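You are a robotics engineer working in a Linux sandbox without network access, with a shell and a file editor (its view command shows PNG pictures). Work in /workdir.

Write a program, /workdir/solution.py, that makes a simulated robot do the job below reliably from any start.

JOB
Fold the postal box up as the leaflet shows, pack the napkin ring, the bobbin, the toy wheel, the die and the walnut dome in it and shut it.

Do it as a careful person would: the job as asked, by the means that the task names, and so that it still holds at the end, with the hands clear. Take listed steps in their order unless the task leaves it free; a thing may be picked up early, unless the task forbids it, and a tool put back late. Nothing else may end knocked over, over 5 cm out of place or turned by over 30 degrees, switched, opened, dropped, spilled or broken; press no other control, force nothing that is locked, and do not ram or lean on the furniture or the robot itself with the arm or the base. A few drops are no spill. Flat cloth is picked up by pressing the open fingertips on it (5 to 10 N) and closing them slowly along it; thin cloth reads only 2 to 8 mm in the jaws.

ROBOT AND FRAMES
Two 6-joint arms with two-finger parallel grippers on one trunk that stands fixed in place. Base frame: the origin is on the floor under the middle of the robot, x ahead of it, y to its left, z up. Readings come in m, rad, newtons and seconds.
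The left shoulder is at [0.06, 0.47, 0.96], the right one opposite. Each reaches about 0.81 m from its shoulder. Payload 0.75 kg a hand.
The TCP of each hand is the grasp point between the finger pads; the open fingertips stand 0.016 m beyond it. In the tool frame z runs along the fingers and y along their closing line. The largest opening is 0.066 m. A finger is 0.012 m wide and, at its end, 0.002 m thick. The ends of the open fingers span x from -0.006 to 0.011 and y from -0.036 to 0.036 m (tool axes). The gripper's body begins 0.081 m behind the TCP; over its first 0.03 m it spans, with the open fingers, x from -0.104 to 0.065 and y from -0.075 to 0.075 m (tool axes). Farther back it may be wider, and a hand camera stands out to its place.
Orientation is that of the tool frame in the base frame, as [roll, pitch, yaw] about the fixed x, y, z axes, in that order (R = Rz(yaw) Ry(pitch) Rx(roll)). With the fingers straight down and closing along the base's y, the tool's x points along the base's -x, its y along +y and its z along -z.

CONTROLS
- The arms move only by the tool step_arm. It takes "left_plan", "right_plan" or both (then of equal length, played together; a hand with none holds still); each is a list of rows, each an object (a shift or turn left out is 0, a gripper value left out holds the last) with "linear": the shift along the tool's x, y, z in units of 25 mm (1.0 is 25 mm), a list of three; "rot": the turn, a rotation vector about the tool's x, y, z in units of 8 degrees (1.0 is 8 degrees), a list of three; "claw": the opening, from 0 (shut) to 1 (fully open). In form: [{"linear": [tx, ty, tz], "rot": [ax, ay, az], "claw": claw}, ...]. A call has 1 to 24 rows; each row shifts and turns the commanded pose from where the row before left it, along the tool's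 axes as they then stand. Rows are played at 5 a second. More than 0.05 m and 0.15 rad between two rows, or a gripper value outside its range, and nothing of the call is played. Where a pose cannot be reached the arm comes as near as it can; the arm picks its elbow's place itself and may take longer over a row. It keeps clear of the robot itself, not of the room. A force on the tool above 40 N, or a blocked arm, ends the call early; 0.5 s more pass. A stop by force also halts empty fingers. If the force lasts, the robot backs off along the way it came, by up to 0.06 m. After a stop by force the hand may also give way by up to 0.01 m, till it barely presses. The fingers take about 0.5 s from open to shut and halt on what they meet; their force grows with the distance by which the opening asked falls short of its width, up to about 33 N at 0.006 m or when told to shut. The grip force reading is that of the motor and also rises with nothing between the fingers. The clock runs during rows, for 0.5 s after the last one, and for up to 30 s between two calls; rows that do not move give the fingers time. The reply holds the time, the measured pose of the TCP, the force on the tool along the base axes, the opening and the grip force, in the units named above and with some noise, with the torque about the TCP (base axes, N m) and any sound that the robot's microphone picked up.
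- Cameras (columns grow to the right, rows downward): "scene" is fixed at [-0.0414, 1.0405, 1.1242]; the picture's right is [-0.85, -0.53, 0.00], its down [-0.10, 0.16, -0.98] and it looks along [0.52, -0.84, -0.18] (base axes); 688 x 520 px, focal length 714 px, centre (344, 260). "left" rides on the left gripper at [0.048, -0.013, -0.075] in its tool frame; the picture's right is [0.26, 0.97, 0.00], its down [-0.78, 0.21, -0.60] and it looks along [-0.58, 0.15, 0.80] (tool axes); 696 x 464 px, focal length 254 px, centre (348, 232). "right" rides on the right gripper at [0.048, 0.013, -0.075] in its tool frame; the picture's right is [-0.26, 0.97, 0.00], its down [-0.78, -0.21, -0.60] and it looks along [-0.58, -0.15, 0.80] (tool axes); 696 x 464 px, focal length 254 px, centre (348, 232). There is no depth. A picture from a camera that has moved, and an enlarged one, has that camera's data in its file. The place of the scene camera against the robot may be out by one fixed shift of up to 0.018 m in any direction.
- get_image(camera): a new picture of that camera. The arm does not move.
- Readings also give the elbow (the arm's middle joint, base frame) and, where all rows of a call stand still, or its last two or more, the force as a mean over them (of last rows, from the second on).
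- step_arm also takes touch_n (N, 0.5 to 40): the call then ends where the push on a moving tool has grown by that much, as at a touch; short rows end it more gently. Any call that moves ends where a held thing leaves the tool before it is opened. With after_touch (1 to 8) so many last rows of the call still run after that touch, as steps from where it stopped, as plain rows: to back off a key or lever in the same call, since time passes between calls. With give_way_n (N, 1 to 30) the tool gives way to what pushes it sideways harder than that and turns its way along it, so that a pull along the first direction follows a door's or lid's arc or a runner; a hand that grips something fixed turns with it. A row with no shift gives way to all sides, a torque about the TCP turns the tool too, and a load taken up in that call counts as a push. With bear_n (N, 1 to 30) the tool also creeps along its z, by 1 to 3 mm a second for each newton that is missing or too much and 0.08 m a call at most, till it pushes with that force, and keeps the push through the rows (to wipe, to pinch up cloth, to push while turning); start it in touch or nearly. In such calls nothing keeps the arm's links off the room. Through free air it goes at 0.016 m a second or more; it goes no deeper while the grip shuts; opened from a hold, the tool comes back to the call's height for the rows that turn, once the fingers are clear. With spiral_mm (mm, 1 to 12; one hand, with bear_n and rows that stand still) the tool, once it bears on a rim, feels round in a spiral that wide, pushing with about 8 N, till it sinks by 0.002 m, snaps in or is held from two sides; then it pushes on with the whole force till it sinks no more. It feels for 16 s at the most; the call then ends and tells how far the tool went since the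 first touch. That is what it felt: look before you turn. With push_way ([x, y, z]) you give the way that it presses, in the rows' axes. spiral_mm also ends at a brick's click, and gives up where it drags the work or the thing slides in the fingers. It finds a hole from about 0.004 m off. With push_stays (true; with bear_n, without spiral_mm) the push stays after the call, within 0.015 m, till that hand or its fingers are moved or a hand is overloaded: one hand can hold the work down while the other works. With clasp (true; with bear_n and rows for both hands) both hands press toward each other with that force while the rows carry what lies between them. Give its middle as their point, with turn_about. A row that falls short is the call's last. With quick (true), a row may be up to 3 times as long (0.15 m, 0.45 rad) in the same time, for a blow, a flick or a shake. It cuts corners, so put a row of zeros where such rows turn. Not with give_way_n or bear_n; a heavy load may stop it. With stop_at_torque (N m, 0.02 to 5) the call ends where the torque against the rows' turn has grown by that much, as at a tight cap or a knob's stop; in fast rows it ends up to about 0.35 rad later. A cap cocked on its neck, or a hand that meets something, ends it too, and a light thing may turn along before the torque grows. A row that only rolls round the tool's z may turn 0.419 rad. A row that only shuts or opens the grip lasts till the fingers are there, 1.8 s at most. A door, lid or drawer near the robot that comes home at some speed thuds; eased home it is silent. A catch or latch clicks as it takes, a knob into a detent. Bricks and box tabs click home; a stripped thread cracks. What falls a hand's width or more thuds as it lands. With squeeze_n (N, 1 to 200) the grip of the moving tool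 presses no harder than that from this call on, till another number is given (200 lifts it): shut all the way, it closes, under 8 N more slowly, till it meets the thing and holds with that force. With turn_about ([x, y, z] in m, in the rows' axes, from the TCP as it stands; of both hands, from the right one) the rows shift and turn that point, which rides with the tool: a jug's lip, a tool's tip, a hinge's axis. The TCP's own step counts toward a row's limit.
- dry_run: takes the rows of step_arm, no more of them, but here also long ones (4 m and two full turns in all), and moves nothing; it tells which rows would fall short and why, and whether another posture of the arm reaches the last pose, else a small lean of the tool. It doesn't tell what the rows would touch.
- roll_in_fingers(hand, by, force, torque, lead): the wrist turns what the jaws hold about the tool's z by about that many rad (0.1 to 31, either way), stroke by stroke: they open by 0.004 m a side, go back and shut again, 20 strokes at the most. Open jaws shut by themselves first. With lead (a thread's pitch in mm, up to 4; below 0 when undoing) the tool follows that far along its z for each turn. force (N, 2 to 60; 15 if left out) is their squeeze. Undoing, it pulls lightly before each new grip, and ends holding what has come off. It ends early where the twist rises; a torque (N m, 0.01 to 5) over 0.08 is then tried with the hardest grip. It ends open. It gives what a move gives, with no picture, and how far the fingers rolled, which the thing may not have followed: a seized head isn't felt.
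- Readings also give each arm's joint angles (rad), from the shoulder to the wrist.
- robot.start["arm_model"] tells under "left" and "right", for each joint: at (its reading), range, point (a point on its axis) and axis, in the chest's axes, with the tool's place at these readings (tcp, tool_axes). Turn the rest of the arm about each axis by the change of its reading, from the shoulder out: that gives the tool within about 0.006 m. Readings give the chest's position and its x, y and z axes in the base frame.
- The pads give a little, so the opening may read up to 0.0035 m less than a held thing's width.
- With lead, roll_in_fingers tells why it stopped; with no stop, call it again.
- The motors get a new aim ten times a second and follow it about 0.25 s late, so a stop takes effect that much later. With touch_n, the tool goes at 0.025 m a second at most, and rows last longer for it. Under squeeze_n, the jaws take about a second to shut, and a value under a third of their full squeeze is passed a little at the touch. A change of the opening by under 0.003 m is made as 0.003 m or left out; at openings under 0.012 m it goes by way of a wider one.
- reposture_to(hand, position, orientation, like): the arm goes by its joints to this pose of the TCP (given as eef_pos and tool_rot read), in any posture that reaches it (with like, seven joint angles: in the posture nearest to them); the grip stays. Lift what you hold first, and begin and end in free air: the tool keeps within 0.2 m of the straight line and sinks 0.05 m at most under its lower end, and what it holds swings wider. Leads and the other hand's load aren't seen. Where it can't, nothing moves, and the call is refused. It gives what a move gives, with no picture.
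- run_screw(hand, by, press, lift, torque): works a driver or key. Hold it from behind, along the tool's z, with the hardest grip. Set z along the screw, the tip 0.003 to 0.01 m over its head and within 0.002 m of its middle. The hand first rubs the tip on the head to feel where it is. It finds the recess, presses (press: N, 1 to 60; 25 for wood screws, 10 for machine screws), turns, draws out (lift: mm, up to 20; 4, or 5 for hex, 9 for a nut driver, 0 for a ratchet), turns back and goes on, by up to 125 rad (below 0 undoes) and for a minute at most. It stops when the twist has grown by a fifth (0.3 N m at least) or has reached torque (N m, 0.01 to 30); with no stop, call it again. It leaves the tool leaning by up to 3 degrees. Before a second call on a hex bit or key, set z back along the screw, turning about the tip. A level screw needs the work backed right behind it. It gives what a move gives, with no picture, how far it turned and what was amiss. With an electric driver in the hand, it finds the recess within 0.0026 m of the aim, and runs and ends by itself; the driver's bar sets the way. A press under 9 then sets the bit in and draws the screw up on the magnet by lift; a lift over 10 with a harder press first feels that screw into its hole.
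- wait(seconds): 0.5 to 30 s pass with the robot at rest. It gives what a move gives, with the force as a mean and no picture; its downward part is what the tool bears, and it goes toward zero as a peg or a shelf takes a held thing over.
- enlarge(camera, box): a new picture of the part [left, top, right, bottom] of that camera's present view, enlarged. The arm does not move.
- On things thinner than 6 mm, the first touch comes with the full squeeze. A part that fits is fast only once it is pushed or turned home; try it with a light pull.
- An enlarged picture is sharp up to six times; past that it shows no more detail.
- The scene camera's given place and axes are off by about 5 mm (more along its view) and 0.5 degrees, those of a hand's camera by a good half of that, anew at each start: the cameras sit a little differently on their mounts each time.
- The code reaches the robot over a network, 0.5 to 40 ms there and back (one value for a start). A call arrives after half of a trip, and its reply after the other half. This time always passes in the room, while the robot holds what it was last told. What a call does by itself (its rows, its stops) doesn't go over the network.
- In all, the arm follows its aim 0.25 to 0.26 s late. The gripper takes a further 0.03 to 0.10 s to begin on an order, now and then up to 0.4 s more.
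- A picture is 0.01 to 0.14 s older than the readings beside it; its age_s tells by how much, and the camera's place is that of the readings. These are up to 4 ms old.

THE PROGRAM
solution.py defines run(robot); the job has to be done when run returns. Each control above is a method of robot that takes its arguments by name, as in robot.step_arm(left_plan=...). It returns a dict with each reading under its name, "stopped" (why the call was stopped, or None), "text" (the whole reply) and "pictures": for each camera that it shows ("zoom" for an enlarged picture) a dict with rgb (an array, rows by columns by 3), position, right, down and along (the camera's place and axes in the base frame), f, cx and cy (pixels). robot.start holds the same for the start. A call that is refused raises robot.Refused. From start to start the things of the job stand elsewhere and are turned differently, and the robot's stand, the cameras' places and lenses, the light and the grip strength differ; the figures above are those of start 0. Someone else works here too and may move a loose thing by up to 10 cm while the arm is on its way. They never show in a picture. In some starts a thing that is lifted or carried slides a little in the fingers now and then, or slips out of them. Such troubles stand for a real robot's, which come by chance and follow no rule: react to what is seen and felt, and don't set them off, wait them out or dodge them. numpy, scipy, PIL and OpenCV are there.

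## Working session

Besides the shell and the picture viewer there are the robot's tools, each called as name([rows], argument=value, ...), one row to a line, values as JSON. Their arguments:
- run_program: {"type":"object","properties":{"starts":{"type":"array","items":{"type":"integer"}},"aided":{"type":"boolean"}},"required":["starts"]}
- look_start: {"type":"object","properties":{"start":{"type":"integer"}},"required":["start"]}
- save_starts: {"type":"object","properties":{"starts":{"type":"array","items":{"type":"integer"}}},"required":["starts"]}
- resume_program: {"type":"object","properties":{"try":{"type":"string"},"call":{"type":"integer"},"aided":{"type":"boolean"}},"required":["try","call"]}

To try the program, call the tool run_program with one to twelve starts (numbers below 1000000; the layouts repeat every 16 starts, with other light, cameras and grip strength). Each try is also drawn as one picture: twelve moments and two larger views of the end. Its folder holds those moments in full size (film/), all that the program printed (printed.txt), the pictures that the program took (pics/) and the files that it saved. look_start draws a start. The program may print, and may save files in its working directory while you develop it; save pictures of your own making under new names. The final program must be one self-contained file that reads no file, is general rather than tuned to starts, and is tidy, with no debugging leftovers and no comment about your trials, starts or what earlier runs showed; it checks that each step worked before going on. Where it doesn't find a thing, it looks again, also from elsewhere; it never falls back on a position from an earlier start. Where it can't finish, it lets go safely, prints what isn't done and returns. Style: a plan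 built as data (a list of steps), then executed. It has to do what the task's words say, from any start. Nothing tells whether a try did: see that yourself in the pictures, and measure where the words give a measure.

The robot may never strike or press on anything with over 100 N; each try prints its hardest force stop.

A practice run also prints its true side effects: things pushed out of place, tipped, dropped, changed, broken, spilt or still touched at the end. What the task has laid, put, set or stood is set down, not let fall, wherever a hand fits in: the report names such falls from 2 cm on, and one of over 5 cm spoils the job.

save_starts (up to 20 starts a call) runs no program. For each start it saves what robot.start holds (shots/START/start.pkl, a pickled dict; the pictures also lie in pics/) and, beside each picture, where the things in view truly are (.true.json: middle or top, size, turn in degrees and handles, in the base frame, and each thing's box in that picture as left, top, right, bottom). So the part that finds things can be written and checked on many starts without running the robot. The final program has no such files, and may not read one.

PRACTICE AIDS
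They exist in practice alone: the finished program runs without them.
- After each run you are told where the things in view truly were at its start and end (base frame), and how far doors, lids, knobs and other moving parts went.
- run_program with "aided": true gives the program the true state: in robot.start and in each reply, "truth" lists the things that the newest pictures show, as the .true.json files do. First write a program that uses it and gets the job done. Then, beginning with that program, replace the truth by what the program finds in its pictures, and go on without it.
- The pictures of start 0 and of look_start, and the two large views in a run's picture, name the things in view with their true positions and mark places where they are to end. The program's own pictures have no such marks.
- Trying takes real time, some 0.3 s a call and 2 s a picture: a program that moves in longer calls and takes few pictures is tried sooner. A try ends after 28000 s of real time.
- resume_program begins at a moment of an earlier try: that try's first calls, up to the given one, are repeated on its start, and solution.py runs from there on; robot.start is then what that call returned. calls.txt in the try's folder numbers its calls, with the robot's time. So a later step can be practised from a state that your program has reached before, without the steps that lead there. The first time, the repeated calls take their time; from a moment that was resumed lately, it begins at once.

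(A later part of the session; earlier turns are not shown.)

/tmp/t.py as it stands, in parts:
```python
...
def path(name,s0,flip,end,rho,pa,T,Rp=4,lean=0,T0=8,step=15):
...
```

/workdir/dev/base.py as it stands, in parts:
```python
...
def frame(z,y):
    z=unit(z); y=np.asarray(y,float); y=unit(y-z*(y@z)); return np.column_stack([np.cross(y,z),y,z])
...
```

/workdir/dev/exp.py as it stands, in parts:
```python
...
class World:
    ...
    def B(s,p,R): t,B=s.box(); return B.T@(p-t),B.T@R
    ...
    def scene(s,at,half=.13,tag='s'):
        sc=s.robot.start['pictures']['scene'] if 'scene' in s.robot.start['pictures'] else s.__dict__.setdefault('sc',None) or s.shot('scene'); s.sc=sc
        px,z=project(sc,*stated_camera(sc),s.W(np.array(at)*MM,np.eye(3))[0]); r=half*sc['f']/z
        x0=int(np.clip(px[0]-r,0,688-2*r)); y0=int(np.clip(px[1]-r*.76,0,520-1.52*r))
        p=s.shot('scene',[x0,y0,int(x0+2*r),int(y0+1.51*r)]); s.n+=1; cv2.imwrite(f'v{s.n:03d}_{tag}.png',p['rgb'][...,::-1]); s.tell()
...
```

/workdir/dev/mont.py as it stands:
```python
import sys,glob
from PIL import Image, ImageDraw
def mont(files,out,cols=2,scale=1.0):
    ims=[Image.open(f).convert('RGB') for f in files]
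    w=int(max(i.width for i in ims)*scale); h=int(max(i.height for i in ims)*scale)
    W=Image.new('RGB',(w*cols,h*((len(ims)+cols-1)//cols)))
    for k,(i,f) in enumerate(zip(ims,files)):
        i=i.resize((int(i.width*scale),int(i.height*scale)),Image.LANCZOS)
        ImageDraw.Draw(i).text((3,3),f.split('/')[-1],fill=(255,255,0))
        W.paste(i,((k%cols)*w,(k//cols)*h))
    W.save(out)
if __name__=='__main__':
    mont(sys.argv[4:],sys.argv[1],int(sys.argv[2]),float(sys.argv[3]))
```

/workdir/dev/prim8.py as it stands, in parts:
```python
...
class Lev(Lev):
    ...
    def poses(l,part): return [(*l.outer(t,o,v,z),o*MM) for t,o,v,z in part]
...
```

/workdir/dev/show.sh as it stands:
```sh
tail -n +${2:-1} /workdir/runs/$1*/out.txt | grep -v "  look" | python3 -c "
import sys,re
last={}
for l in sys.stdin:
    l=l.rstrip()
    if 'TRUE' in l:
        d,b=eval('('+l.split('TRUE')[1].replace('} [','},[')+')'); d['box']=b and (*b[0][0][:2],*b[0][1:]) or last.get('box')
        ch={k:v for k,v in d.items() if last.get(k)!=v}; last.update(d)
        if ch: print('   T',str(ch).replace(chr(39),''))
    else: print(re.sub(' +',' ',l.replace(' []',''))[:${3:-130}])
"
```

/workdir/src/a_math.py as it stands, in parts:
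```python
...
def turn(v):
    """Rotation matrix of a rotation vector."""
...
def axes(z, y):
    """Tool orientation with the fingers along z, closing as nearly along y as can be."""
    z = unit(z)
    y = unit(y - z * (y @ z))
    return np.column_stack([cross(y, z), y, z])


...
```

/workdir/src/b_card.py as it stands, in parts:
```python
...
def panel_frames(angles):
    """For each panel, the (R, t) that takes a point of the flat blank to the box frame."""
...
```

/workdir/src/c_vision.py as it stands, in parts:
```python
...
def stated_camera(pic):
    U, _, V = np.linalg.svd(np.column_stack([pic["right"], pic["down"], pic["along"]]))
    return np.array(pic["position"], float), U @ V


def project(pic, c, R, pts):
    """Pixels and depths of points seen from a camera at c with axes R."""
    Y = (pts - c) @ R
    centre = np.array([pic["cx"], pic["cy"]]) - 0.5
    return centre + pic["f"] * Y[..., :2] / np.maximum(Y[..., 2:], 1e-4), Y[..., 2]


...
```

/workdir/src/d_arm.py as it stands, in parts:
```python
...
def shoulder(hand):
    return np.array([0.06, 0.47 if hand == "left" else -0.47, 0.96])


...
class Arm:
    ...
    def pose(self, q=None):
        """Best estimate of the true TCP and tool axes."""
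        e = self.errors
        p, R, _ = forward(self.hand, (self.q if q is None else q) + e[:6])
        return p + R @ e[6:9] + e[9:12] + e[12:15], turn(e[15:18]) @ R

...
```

```bash
cd /workdir; bash dev/show.sh 062 1 110
```

```text
FOLD right side 0 160
   T {box: (0.534, -0.335, -171.0, 0)}
 press: in -18.1 -0.1 al 0.0 out 47.1 0.0 F -1 -0 26 T 0.46 w 65.3 S 0 e 0.2 b 6
 sq: in -16.0 -0.3 al 0.0 out 44.2 0.0 F 3 -0 27 T -0.78 w 60.3 S 11 e 0.1 b 6
 1 exp 60.2 6 phi 5: in -15.9 -0.6 al 0.1 out 44.1 3.4 F 11 -1 28 T -0.98 w 60.0 S 10 e 0.3 b 6
 9 exp 59.4 16 phi 16: in -16.2 -0.4 al 0.1 out 42.5 11.5 F 16 -1 30 T -0.98 w 59.3 S 9 e 0.1 b 4
 18 exp 58.1 29 phi 29: in -16.9 -0.5 al 0.1 out 38.7 19.9 F 17 -1 31 T -0.78 w 58.2 S 6 e 0.4 b 3
 27 exp 56.4 42 phi 41: in -17.5 -0.1 al 0.1 out 33.2 27.7 F 17 -1 31 T -0.48 w 56.4 S 5 e 0.5 b 1
 36 exp 54.1 54 phi 53: in -19.4 0.1 al 0.0 out 24.8 33.9 F 17 -1 30 T -0.28 w 53.8 S 3 e 0.8 b -1
 44 exp 51.3 65 phi 64: in -19.5 0.1 al 0.0 out 18.0 38.0 F 17 -1 31 T -0.11 w 51.3 S 3 e 1.1 b -2
   T {right side: 30, box: (0.536, -0.335, -171.0, 0)}
MARK 46
FOLD right side 30 160
 press: in -22.9 -0.2 al 1.1 out 41.6 -0.2 F -2 2 26 T 0.68 w 64.6 S 0 e 0.1 b 2
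 sq: in -20.4 -0.7 al 0.8 out 41.5 -0.3 F 1 1 32 T -0.10 w 61.9 S 6 e 0.3 b 2
 1 exp 60.9 36 phi 32: in -20.2 -0.6 al 1.0 out 35.5 3.2 F 5 1 27 T -0.72 w 55.7 S 8 e 0.5 b 3
GAVE
 18 66 o 47.5 phi 59: in -20.2 -0.4 al 0.4 out 27.3 17.8 F 5 0 26 T -0.62 w 49.9 S 7 e 0.2 b 2
 34 93 o 38.2 phi 91: in -20.2 0.1 al 0.5 out 11.1 23.9 F 10 0 30 T -0.42 w 37.5 S 0 e 0.5 b -2
 44 120 o 23.7 phi 122: in -20.8 0.2 al 0.5 out -5.7 17.4 F 15 0 25 T -0.06 w 20.7 S 0 e 0.7 b -2
 44 140 o 13.7 phi 135: in -20.0 0.7 al 0.5 out -10.3 12.7 F 5 2 21 T 0.36 w 13.3 S 4 e 1.0 b -0
 44 160 o 7.2 phi 119: in -30.0 2.6 al -2.0 out -24.8 10.2 F 9 -1 2 T -0.19 w 6.9 S 2 e 2.5 b 13
   T {right side: 69, right front ear: -1, right back ear: -1, back wall: -2, box: (0.517, -0.339, -172.0, 63)}
MARK 72
FOLD right side 69 160
   T {box: (0.518, -0.339, -172.0, 65)}
   T {box: (0.518, -0.339, -172.0, 66)}
 press: in -26.2 -0.3 al 0.7 out 23.0 -0.1 F -2 2 27 T 0.68 w 49.2 S 0 e 0.4 b 2
 27 95 o 36.2 phi 66: in -26.8 -0.0 al 0.1 out 5.3 19.4 F 11 0 29 T -0.33 w 36.1 S 0 e 0.7 b -1
 44 121 o 25.2 phi 87: in -27.8 0.1 al 0.3 out -6.6 22.6 F 12 -1 27 T -0.03 w 28.8 S 0 e 1.4 b -2
 44 141 o 15.6 phi 101: in -37.0 5.9 al -0.2 out -24.6 19.5 F 5 1 3 T -0.09 w 16.3 S 3 e 3.6 b 10
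 44 160 o 8.5 phi 118: in -29.0 5.3 al -1.0 out -21.8 14.8 F -2 1 3 T -0.01 w 9.7 S 1 e 1.7 b 20
   T {right side: 68, right front ear: 1, right lid wing: 1, box: (0.565, -0.331, -171.0, 0)}
MARK 93
FOLD right side 68 160
 press: in -25.6 -0.6 al -0.9 out 23.8 -0.3 F 10 -2 27 T 0.28 w 49.5 S 0 e 0.4 b 5
 27 94 o 36.1 phi 98: in -26.2 -0.2 al -1.2 out 4.6 18.2 F 16 -5 28 T -0.26 w 34.5 S 0 e 0.5 b 3
FAILED out of the right arm's reach
   T {right side: 70, box: (0.575, -0.33, -172.0, 0)}
MARK 108
 pushed phi 70: in -58.4 49.3 al 2.0 out -20.4 70.3 F -7 1 -2 T -0.05 w 42.1 S 0 e 9.6 b 11
 rest phi 70: in -54.7 53.9 al 2.6 out -24.8 71.3 F 2 1 1 T 0.15 w 33.1 S 0 e 9.4 b 20
 pushed phi 70: in -54.4 38.2 al 2.8 out -11.5 63.4 F -4 -0 0 T 0.11 w 48.3 S 0 e 7.7 b 20
 rest phi 70: in -51.8 45.8 al 3.0 out -23.0 63.3 F 11 -1 -0 T -0.12 w 32.2 S 0 e 8.2 b 20
 pushed phi 70: in -50.5 24.4 al 2.2 out -2.9 53.6 F -10 1 -0 T 0.04 w 54.3 S 0 e 6.4 b 20
 rest phi 70: in -50.9 44.0 al 2.9 out -23.4 60.9 F 9 -1 -0 T -0.09 w 30.8 S 0 e 8.2 b 20
 pushed phi 70: in -49.0 19.2 al 1.2 out 2.9 51.5 F -11 1 -2 T 0.09 w 59.6 S 0 e 5.7 b 20
 rest phi 70: in -51.2 44.7 al 3.7 out -23.1 61.9 F 4 -2 1 T -0.02 w 31.5 S 0 e 8.2 b 20
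 pushed phi 70: in -48.1 18.6 al 2.0 out 9.3 54.2 F -11 1 -2 T 0.09 w 66.0 S 0 e 5.5 b 20
 rest phi 70: in -53.2 44.6 al 2.3 out -23.4 62.6 F 1 0 0 T -0.13 w 33.4 S 0 e 8.4 b 20
FOLD right side 70 160
 press: in -26.9 -0.3 al -0.0 out 21.5 -0.0 F 6 -1 27 T 0.39 w 48.5 S 1 e 0.4 b 0
 28 95 o 36.8 phi 95: in -27.1 0.0 al -0.4 out 6.5 19.7 F 6 -1 26 T -0.48 w 37.5 S 0 e 1.4 b -1
FAILED out of the right arm's reach
   T {box: (0.577, -0.329, -173.0, 0)}
MARK 146
```

```bash
cd /workdir; ls shots/1/pics; python3 dev/mont.py /tmp/m.png 3 0.62 shots/1/pics/*scene.png shots/1/pics/*right.png shots/1/pics/*left.png shots/14/pics/*scene.png shots/14/pics/*right.png shots/14/pics/*left.png; python3 -c "
import json,glob
for s in (1,14):
  for f in glob.glob(f'shots/{s}/pics/*scene*true.json'):
    d=json.load(open(f)); d=d if isinstance(d,list) else list(d.values())[0]
    print([(t['name'],t.get('centre'),t.get('size')) for t in d if 'postal' not in t['name']])
"
```

```text
000_left.json
000_left.png
000_left.true.json
000_right.json
000_right.png
000_right.true.json
000_scene.json
000_scene.png
000_scene.true.jsonTraceback (most recent call last):
  File "<string>", line 6, in <module>
    print([(t['name'],t.get('centre'),t.get('size')) for t in d if 'postal' not in t['name']])
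                                                              ^
TypeError: 'float' object is not iterable
```

View /tmp/m.png

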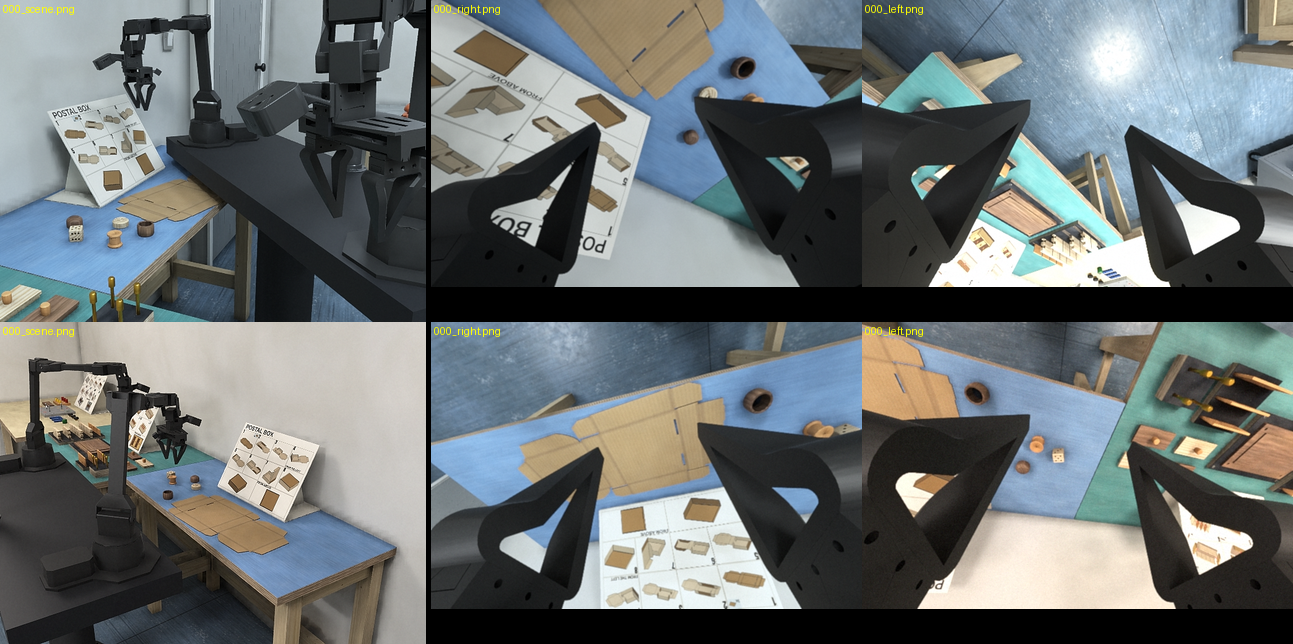

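```bash
cd /workdir; cat > src/e_space.py <<'EOF'


# ---------------------------------------------------------------- room for the arms
# A solid is (centre, axes, half sizes, radius of its upright corners).

HAND_BLOCKS = [((-20, 20), (-75, 75), (88, 125)),               # x, y and distance from the fingertips, mm: rail,
               ((20, 65), (-25, 25), (88, 125)),                # hand camera,
               ((-75, -20), (-35, 35), (100, 130)),             # bracket,
               ((-120, -75), (-30, 30), (110, 155)),            # its end
               ((-35, 35), (-35, 35), (125, 216))]              # and wrist


def block(low, high, R=np.eye(3), origin=np.zeros(3), corner=0.0):
    low, high = np.array(low, float), np.array(high, float)
    return origin + R @ (low + high) / 2, R, np.abs(high - low) / 2, corner


def hand_points(step):
    grids = [np.meshgrid(*[np.linspace(a, b, int(np.ceil((b - a) / step)) + 1) for a, b in spans])
             for spans in HAND_BLOCKS]
    return (np.vstack([np.stack(g, -1).reshape(-1, 3) for g in grids]) * [1, 1, -1] + [0, 0, 16]) * MM


BODY, CORNERS = hand_points(22), hand_points(76)
FINGERS = np.array([(x, s * y, 16 - h) for s in (1, -1) for h in range(0, 89, 8)
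                    for x in (max(-21, -2 - 0.36 * h), 2.7, min(18, 7.6 + 0.2 * h))
                    for y in (0.1 * h + 0.01, min(25, 2.7 + 0.43 * h))]) * MM
ROBOT = [block((-0.3, -0.61, 0.78), (0.178, 0.61, 0.84))]
ROBOT += [block((-0.03, y - 0.09, 0.84), (0.15, y + 0.09, 0.93), corner=0.09) for y in (0.47, -0.47)]


def placed(pts, p, R):
    """Points of the tool frame at each of many tool poses."""
    return p[..., None, :] + pts @ np.swapaxes(R, -1, -2)


def fingers_at(p, R, opening):
    return placed(FINGERS + np.sign(FINGERS) * Y_ * np.asarray(opening)[..., None, None] / 2, p, R)


def distance(pts, solids):
    """How far each point is from the nearest solid; below 0 inside one."""
    least = np.full(pts.shape[:-1], 1.0)
    for centre, R, half, corner in solids:
        x, y, z = np.moveaxis(np.abs((pts - centre) @ R) - half + [corner, corner, 0], -1, 0)
        level = np.hypot(np.maximum(x, 0), np.maximum(y, 0)) + np.minimum(np.maximum(x, y), 0) - corner
        least = np.minimum(least, np.maximum(level, z))
    return least


def hand_solids(p, R, opening):
    fingers = ((-21, 18), (-opening / MM / 2 - 22, opening / MM / 2 + 22), (30, 88))
    tips = ((-12, 13), (-opening / MM / 2 - 12, opening / MM / 2 + 12), (0, 30))
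    return [block(*((np.array(spans).T * [1, 1, -1] + [0, 0, 16]) * MM), R, p)
            for spans in [*HAND_BLOCKS, fingers, tips]]


def panel_solids(angles, thick, skip=()):
    """The panels that stand off the table, in the box frame."""
    solids = []
    for name, (R, t) in panel_frames(angles).items():
        poly = PANELS[name]["poly"]
        if name not in skip and (poly @ R[2, :2] + t[2]).max() > 6 * MM:
            solids.append(block((*poly.min(0), -thick), (*poly.max(0), thick), R, t))
    return solids


def link_points(hand, q, p, R):
    """Points along the middle of the forearm and the upper arm."""
    waist, lift = q[..., 0] * (-1 if hand == "left" else 1), q[..., 1]
    out = 0.06 * np.cos(lift) + 0.3 * np.sin(lift)
    elbow = np.stack([out * np.cos(waist), out * np.sin(waist), 0.3 * np.cos(lift) - 0.06 * np.sin(lift)], -1)
    wrist = p - 0.2 * R[..., 2] - shoulder(hand)
    pts = [elbow + (wrist - elbow) * t for t in np.linspace(0, 1, 7)] + [elbow * 0.8, elbow * 0.6]
    return shoulder(hand) + np.stack(pts, -2)


def joint_margin(q):
    """How far a run of postures stays from the joints' ends and from where the arm is straight, rad."""
    low, high = np.array([-2.9, -1.6, 0.42, -2.9, 0.22, -2.95]), np.array([2.9, 1.15, 2.9, 2.9, 2.1, 2.95])
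    margin = (np.minimum(q - low, high - q) * [1, 2, 1, 1, 1, 1]).min((-1, -2))
    leap = np.abs(np.diff(q, axis=-2)).max((-1, -2), initial=0)
    return np.where(leap < 2.2, np.nan_to_num(margin, nan=-1), -1)


def tool_at(at, along, closing, finger=0, opening=0.0):
    """The pose (p, R, opening) that puts a fingertip, or the point between the tips, at a place."""
    R = axes(np.array(along, float), np.array(closing, float))
    return np.array(at, float) - R @ (TIP + Y_ * finger * opening / 2), R, opening


def level(angle):
    return np.array([np.cos(angle), np.sin(angle), 0.0])


def leaning(angle, towards):
    """The direction of the fingers when the hand leans by an angle towards a level direction."""
    return -UP * np.cos(angle) - towards * np.sin(angle)


def raised(pose, by):
    return (pose[0] + UP * by, *pose[1:])


class Way:
    """One way to do a step with one hand: the poses it passes (box frame), its cost and its figures."""

    def __init__(self, hand, poses, cost, **figures):
        self.hand, self.cost = hand, cost
        self.p, self.R, self.opening = (np.array(part) for part in zip(*poses))
        self.__dict__.update(figures)

    def room(self, states, fingers=False):
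        """The least gap to the table and to the card, which has the given angles at each pose."""
        gaps = []
        for p, R, opening, angles in zip(self.p, self.R, self.opening, states):
            body = placed(BODY, p, R)
            gaps += [body[:, 2].min() - 8 * MM, distance(body, panel_solids(angles, 8 * MM)).min() - 2 * MM]
            if fingers:
                gaps.append(2 * (distance(fingers_at(p, R, opening), panel_solids(angles, HALF)).min() - 2 * MM))
        return min(gaps)

    def gap_to(self, other):
        """The least gap to another hand that stands at its last pose."""
        pts = np.concatenate([placed(CORNERS, self.p, self.R), fingers_at(self.p, self.R, self.opening)[:, ::5]], 1)
        mine = [s for pose in zip(self.p, self.R, self.opening) for s in hand_solids(*pose)]
        return min(distance(pts, hand_solids(other.p[-1], other.R[-1], other.opening[-1])).min(),
                   distance(placed(CORNERS, other.p[-1], other.R[-1]), mine).min())
EOF
python3 - <<'EOF'
import json
d=json.load(open('/workdir/shots/1/pics/000_scene.true.json')); print(type(d), list(d)[:8] if isinstance(d,dict) else '')
k=[k for k,v in d.items() if isinstance(v,list) and v and isinstance(v[0],dict)][0]
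import glob
for s in range(16):
    T={}
    for f in glob.glob(f'/workdir/shots/{s}/pics/*true.json'):
        for t in json.load(open(f))[k]: T[t['name']]=t
    if s==1: print([n for n in T if 'postal' not in n]); print(T['die'])
    S=lambda n:'%.2f,%.2f'%((T[n]['centre'][0]+T[n]['centre'][1])/2**.5,(T[n]['centre'][0]-T[n]['centre'][1])/2**.5) if n in T else '-'
    print(s,S('postal box'),T['postal box']['yaw']-90,[S(n) for n in ('napkin ring','bobbin','toy wheel','die','walnut dome')])
EOF
```

```text
<class 'dict'> ['time_s', 'things']
0 0.24,0.52 89.0 ['0.39,0.28', '0.57,0.26', '0.47,0.37', '0.63,0.36', '0.56,0.38']
['napkin ring', 'bobbin', 'toy wheel', 'die', 'walnut dome', 'leaflet']
{'name': 'die', 'centre': [0.575, -0.016, 0.755], 'size': [0.03, 0.03, 0.03], 'yaw': -102.0, 'tilt': 0, 'foot_top_z': [0.74, 0.77]}
1 0.05,0.32 30.0 ['0.30,0.28', '0.39,0.32', '0.29,0.37', '0.40,0.42', '0.34,0.47']
2 0.06,0.35 48.0 ['0.34,0.29', '0.41,0.28', '0.29,0.36', '0.36,0.41', '0.35,0.49']
3 0.04,0.32 50.0 ['0.36,0.30', '0.37,0.37', '0.29,0.38', '0.38,0.48', '0.31,0.48']
4 0.06,0.36 40.0 ['0.33,0.28', '0.40,0.30', '0.33,0.36', '0.31,0.48', '0.38,0.46']
5 0.03,0.42 40.0 ['0.33,0.31', '0.37,0.44', '0.30,0.41', '0.37,0.49', '0.28,0.50']
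6 0.05,0.33 37.0 ['0.27,0.36', '0.37,0.27', '0.27,0.42', '0.39,0.46', '0.34,0.46']
7 0.08,0.31 49.0 ['0.30,0.29', '0.36,0.27', '0.30,0.39', '0.43,0.39', '0.28,0.52']
8 0.06,0.31 48.0 ['0.31,0.36', '0.44,0.35', '0.26,0.46', '0.41,0.41', '0.33,0.47']
9 0.08,0.35 35.0 ['0.33,0.33', '0.41,0.30', '0.30,0.41', '0.39,0.48', '0.28,0.52']
10 0.01,0.36 43.0 ['0.32,0.38', '0.39,0.33', '0.25,0.44', '0.41,0.40', '0.33,0.46']
11 0.09,0.36 49.0 ['0.35,0.29', '0.45,0.35', '0.32,0.36', '0.38,0.47', '0.30,0.46']
12 0.04,0.35 45.0 ['0.28,0.31', '0.41,0.32', '0.30,0.39', '0.30,0.47', '0.38,0.48']
13 0.02,0.36 34.0 ['0.29,0.38', '0.39,0.30', '0.23,0.27', '0.26,0.49', '0.34,0.47']
14 0.24,0.51 -265.0 ['0.35,0.30', '0.51,0.27', '0.47,0.39', '0.57,0.24', '0.55,0.36']
15 0.07,0.37 50.0 ['0.35,0.30', '0.42,0.31', '0.30,0.43', '0.39,0.38', '0.34,0.50']
```

```bash
cd /workdir; cat > /tmp/col.py <<'EOF'
import sys; sys.path.insert(0,'/workdir/dev')
from exp import *
P=np.load('/workdir/dev/true_poses.npy')
out={}
for s in range(16):
    st=pickle.load(open(f'/workdir/shots/{s}/start.pkl','rb')); B=turn(UP*P[s,2]); t=np.r_[P[s,:2],TABLE]
    for cam in ('scene','right'):
        pic=st['pictures'][cam]; rgb=cv2.GaussianBlur(pic['rgb'].astype('f4'),(0,0),1)
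        for what,pts in (('card',[(u,v,0) for u in np.linspace(-.06,.14,9) for v in np.linspace(-.05,.05,5)]),('table',[(u,v,0) for u in np.linspace(.21,.33,9) for v in np.linspace(-.04,.15,9)]),('leaf',[(u,-.2-h*.6,h) for u in np.linspace(-.1,.05,9) for h in (.04,.06,.08,.1,.12,.15)])):
            px,z=project(pic,*stated_camera(pic),t+np.array(pts)@B.T); ok=(px>0).all(1)&(px<np.array(rgb.shape[1::-1])-1).all(1)
            c=rgb[px[ok,1].astype(int),px[ok,0].astype(int)]; c=c[c.max(1)>60]
            if len(c)>10: m=np.median(c,0); out.setdefault((cam,what),[]).append([(m[0]-m[2])/(m.sum()+20),(m[2]-m[1])/(m.sum()+20),m.sum()/3])
for k,v in out.items(): v=np.array(v); print(k,len(v),'warm',np.sort(v[:,0]).round(2)[[0,1,len(v)//2,-2,-1]],'b-g',np.sort(v[:,1]).round(2)[[0,1,len(v)//2,-2,-1]],'lum',v[:,2].min().round(),v[:,2].max().round())
EOF
python3 /tmp/col.py; python3 -c "
import json,glob
for s in (0,1,2,5,8,13):
  for f in glob.glob(f'/workdir/shots/{s}/pics/*scene.true.json'):
    print(s,[{k:v for k,v in t.items() if k in('centre','size','yaw','foot_top_z')} for t in json.load(open(f))['things'] if t['name']=='leaflet'])"
```

```text
('scene', 'card') 16 warm [0.11 0.11 0.15 0.17 0.17] b-g [-0.1  -0.09 -0.08 -0.07 -0.07] lum 92.0 155.0
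('scene', 'table') 16 warm [-0.19 -0.19 -0.15 -0.11 -0.05] b-g [0.03 0.05 0.08 0.1  0.11] lum 117.0 182.0
('scene', 'leaf') 16 warm [-0.02 -0.01  0.01  0.04  0.04] b-g [-0.02 -0.02 -0.01  0.    0.01] lum 141.0 246.0
('right', 'card') 12 warm [0.08 0.09 0.14 0.15 0.17] b-g [-0.09 -0.09 -0.08 -0.07 -0.06] lum 83.0 174.0
('right', 'table') 16 warm [-0.2  -0.18 -0.14 -0.1  -0.1 ] b-g [0.05 0.06 0.08 0.09 0.1 ] lum 112.0 214.0
('right', 'leaf') 16 warm [-0.06 -0.04  0.    0.03  0.04] b-g [-0.03 -0.02 -0.    0.01  0.01] lum 143.0 247.0
0 []
1 [{'centre': [0.423, -0.413, 0.873], 'size': [0.42, 0.193, 0.265], 'yaw': -132.0, 'foot_top_z': [0.74, 1.005]}]
2 [{'centre': [0.411, -0.426, 0.873], 'size': [0.42, 0.193, 0.265], 'yaw': -135.0, 'foot_top_z': [0.74, 1.005]}]
5 [{'centre': [0.445, -0.469, 0.873], 'size': [0.42, 0.193, 0.265], 'yaw': -135.0, 'foot_top_z': [0.74, 1.005]}]
8 [{'centre': [0.44, -0.408, 0.873], 'size': [0.42, 0.193, 0.265], 'yaw': -136.0, 'foot_top_z': [0.74, 1.005]}]
13 [{'centre': [0.42, -0.425, 0.873], 'size': [0.42, 0.193, 0.265], 'yaw': -135.0, 'foot_top_z': [0.74, 1.005]}]
```

```bash
cd /workdir; ls; ls src dev; wc -l src/*.py dev/*.py; cat src/a_math.py src/b_card.py
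```

```text
dev
pics
runs
shots
solution.py
src
start0
summ.py
dev:
__pycache__
base.py
cal1.pkl
cal1.py
cal2.py
cal3.py
card.py
dry.py
env1.py
exp.py
fake.py
fing1.py
geo1.py
geo2.py
geo3.py
id.py
id2.py
id3.py
jl.py
jl2.py
mont.py
mount.py
prim.py
prim2.py
prim3.py
prim4.py
prim5.py
prim6.py
prim7.py
prim8.py
show.sh
true_poses.npy

src:
a_math.py
b_card.py
c_vision.py
d_arm.py
e_space.py
    63 src/a_math.py
    94 src/b_card.py
   164 src/c_vision.py
   216 src/d_arm.py
   128 src/e_space.py
    73 dev/base.py
    17 dev/cal1.py
    34 dev/cal2.py
    21 dev/cal3.py
   141 dev/card.py
    21 dev/dry.py
    29 dev/env1.py
    68 dev/exp.py
     6 dev/fake.py
    54 dev/fing1.py
    44 dev/geo1.py
    13 dev/geo2.py
    23 dev/geo3.py
    26 dev/id.py
    26 dev/id2.py
     7 dev/id3.py
    18 dev/jl.py
     7 dev/jl2.py
    13 dev/mont.py
    15 dev/mount.py
   132 dev/prim.py
    31 dev/prim2.py
    82 dev/prim3.py
   100 dev/prim4.py
    57 dev/prim5.py
    33 dev/prim6.py
   138 dev/prim7.py
   133 dev/prim8.py
  2027 total
import re

import cv2
import numpy as np
from scipy.optimize import least_squares
from scipy.spatial.transform import Rotation

MM = 1e-3
DEG = np.pi / 180
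X_, Y_, UP = np.eye(3)
TABLE = 0.74                    # height of the table top
HALF = 1.5 * MM                 # half the thickness of the card


class Failed(Exception):
    """A step could not be carried out."""


def cross(a, b):
    return np.array([a[1] * b[2] - a[2] * b[1], a[2] * b[0] - a[0] * b[2], a[0] * b[1] - a[1] * b[0]])


def skew(v):
    return np.array([[0, -v[2], v[1]], [v[2], 0, -v[0]], [-v[1], v[0], 0]])


def turn(v):
    """Rotation matrix of a rotation vector."""
    angle = np.sqrt(v[0] ** 2 + v[1] ** 2 + v[2] ** 2)
    if angle < 1e-12:
        return np.eye(3)
    k = skew(np.asarray(v) / angle)
    return np.eye(3) + np.sin(angle) * k + (1 - np.cos(angle)) * k @ k


def turn_of(R):
    """Rotation vector of a rotation matrix."""
    return Rotation.from_matrix(R).as_rotvec()


def unit(v):
    v = np.asarray(v, float)
    return v / np.linalg.norm(v)


def wrap(a):
    return (a + np.pi) % (2 * np.pi) - np.pi


def axes(z, y):
    """Tool orientation with the fingers along z, closing as nearly along y as can be."""
    z = unit(z)
    y = unit(y - z * (y @ z))
    return np.column_stack([cross(y, z), y, z])


def inside(poly, pts):
    """Which of the 2D points lie in the polygon."""
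    a, b = poly[None], np.roll(poly, -1, 0)[None]
    x, y = pts[:, 0, None], pts[:, 1, None]
    dy = b[..., 1] - a[..., 1]
    at = a[..., 0] + (y - a[..., 1]) * (b[..., 0] - a[..., 0]) / np.where(dy == 0, 1, dy)
    return (((a[..., 1] > y) != (b[..., 1] > y)) & (x < at)).sum(1) % 2 == 1


# ---------------------------------------------------------------- the blank
# Box frame: origin in the middle of the base, x towards the front wall, y towards the right side.

def make_panels():
    panels = {}

    def add(name, parent, hinge, out, outline, creases):
        out = np.array([*out, 0.0])
        panels[name] = dict(parent=parent, at=np.array([*hinge, 0]) * MM, out=out, axis=cross(out, UP),
                            poly=np.array(outline, float) * MM, creases=creases)

    def both(half):
        return half + [(u, -v) for u, v in half[::-1]]

    def one(half, s):
        return [(u, s * v) for u, v in half]

    add("base", None, (0, 0), (1, 0), both([(86.7, 81.5), (-86.6, 81.5)]), {0, 1, 2, 3})
    for s, side in ((1, "right"), (-1, "left")):
        add(f"{side} side", "base", (0, s * 81.5), (0, s),
            one([(83, 81.5), (83, 124.5), (-83, 124.5), (-83, 81.5)], s), {0, 2, 3})
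        add(f"{side} front ear", f"{side} side", (83.2, s * 103.5), (1, 0),
            one([(83, 84.7), (138.4, 84.7), (138.4, 112.1), (118, 122.4), (83, 122.4)], s), {4})
        add(f"{side} back ear", f"{side} side", (-83.2, s * 103.5), (-1, 0),
            one([(-83, 84.7), (-132.3, 84.7), (-132.3, 112.4), (-112.7, 122.5), (-83, 122.5)], s), {4})
    add("front wall", "base", (86.7, 0), (1, 0), both([(86.7, 81.5), (92, 82.7), (129.5, 82.7)]), {2, 5})
    add("wall top", "front wall", (129.5, 0), (1, 0), both([(129.5, 78.8), (136.5, 78.7)]), {1, 3})
    add("inner wall", "wall top", (136.5, 0), (1, 0),
        both([(136.5, 78.6), (176.4, 75.8), (176.4, 62), (179.4, 60), (179.4, 29), (176.4, 27)]), {11})
    add("back wall", "base", (-86.6, 0), (-1, 0), both([(-86.6, 81.6), (-129.7, 81.6)]), {1, 3})
    add("lid", "back wall", (-129.7, 0), (-1, 0), both([(-129.7, 77.5), (-292.4, 77.5)]), {0, 1, 2, 3})
    for s, side in ((1, "right"), (-1, "left")):
        add(f"{side} lid wing", "lid", (-211, s * 77), (0, s),
            one([(-134.6, 77.5), (-136.1, 84.2), (-140.7, 91.2), (-148, 97.6), (-158.1, 104.6), (-173, 112),
                 (-270.9, 112), (-285.1, 77.5)], s), {7})
    add("lid flap", "lid", (-292.4, 0), (-1, 0), both([(-292.4, 72.7), (-326.4, 59.9)]), {3})
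    return panels


PANELS = make_panels()
NAMES = list(PANELS)
SLOTS = [np.array([(77.6, s * 26.4), (81.8, s * 26.4), (81.8, s * 63), (77.6, s * 63)]) * MM for s in (1, -1)]


def carried_by(name):
    """Indices of the panels that move when this one turns."""
    out = [NAMES.index(name)]
    for other, panel in PANELS.items():
        if panel["parent"] == name:
            out += carried_by(other)
    return out


def make_edge_points(step=3.5 * MM):
    """Points on the cut edges of the flat blank, with their outward normals and panel indices."""
    rows = []
    for k, panel in enumerate(PANELS.values()):
        loops = [(panel["poly"], panel["creases"], 1)] + [(slot, (), -1) for slot in SLOTS if k == 0]
        for poly, creases, sense in loops:
            ahead = np.roll(poly, -1, 0)
            sense *= np.sign((poly[:, 0] * ahead[:, 1] - poly[:, 1] * ahead[:, 0]).sum())
            for i, (a, b) in enumerate(zip(poly, ahead)):
                length = np.linalg.norm(b - a)
                if i in creases or length < 4 * MM:
                    continue
                t, n = (b - a) / length, max(1, round((length - 2 * MM) / step))
                for j in range(n):
                    u, v = a + t * (MM + (length - 2 * MM) * (j + 0.5) / n)
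                    rows.append((u, v, 0, t[1] * sense, -t[0] * sense, 0, k))
    rows = np.array(rows)
    return rows[:, :3], rows[:, 3:6], rows[:, 6].astype(int)


CARRIED = {name: carried_by(name) for name in NAMES}
EDGE_AT, EDGE_OUT, EDGE_PANEL = make_edge_points()


def panel_frames(angles):
    """For each panel, the (R, t) that takes a point of the flat blank to the box frame."""
    frames = {"base": (np.eye(3), np.zeros(3))}
    for name, panel in list(PANELS.items())[1:]:
        R0, t0 = frames[panel["parent"]]
        R = turn(panel["axis"] * angles.get(name, 0.0))
        frames[name] = (R0 @ R, t0 + R0 @ (panel["at"] - R @ panel["at"]))
    return frames


def crease(name, angles):
    """A panel's crease in the box frame: middle, direction of the unfolded panel, its inner normal, axis."""
    panel = PANELS[name]
    R, t = panel_frames(angles)[panel["parent"]]
    return R @ panel["at"] + t, R @ panel["out"], R[:, 2], R @ panel["axis"]
```

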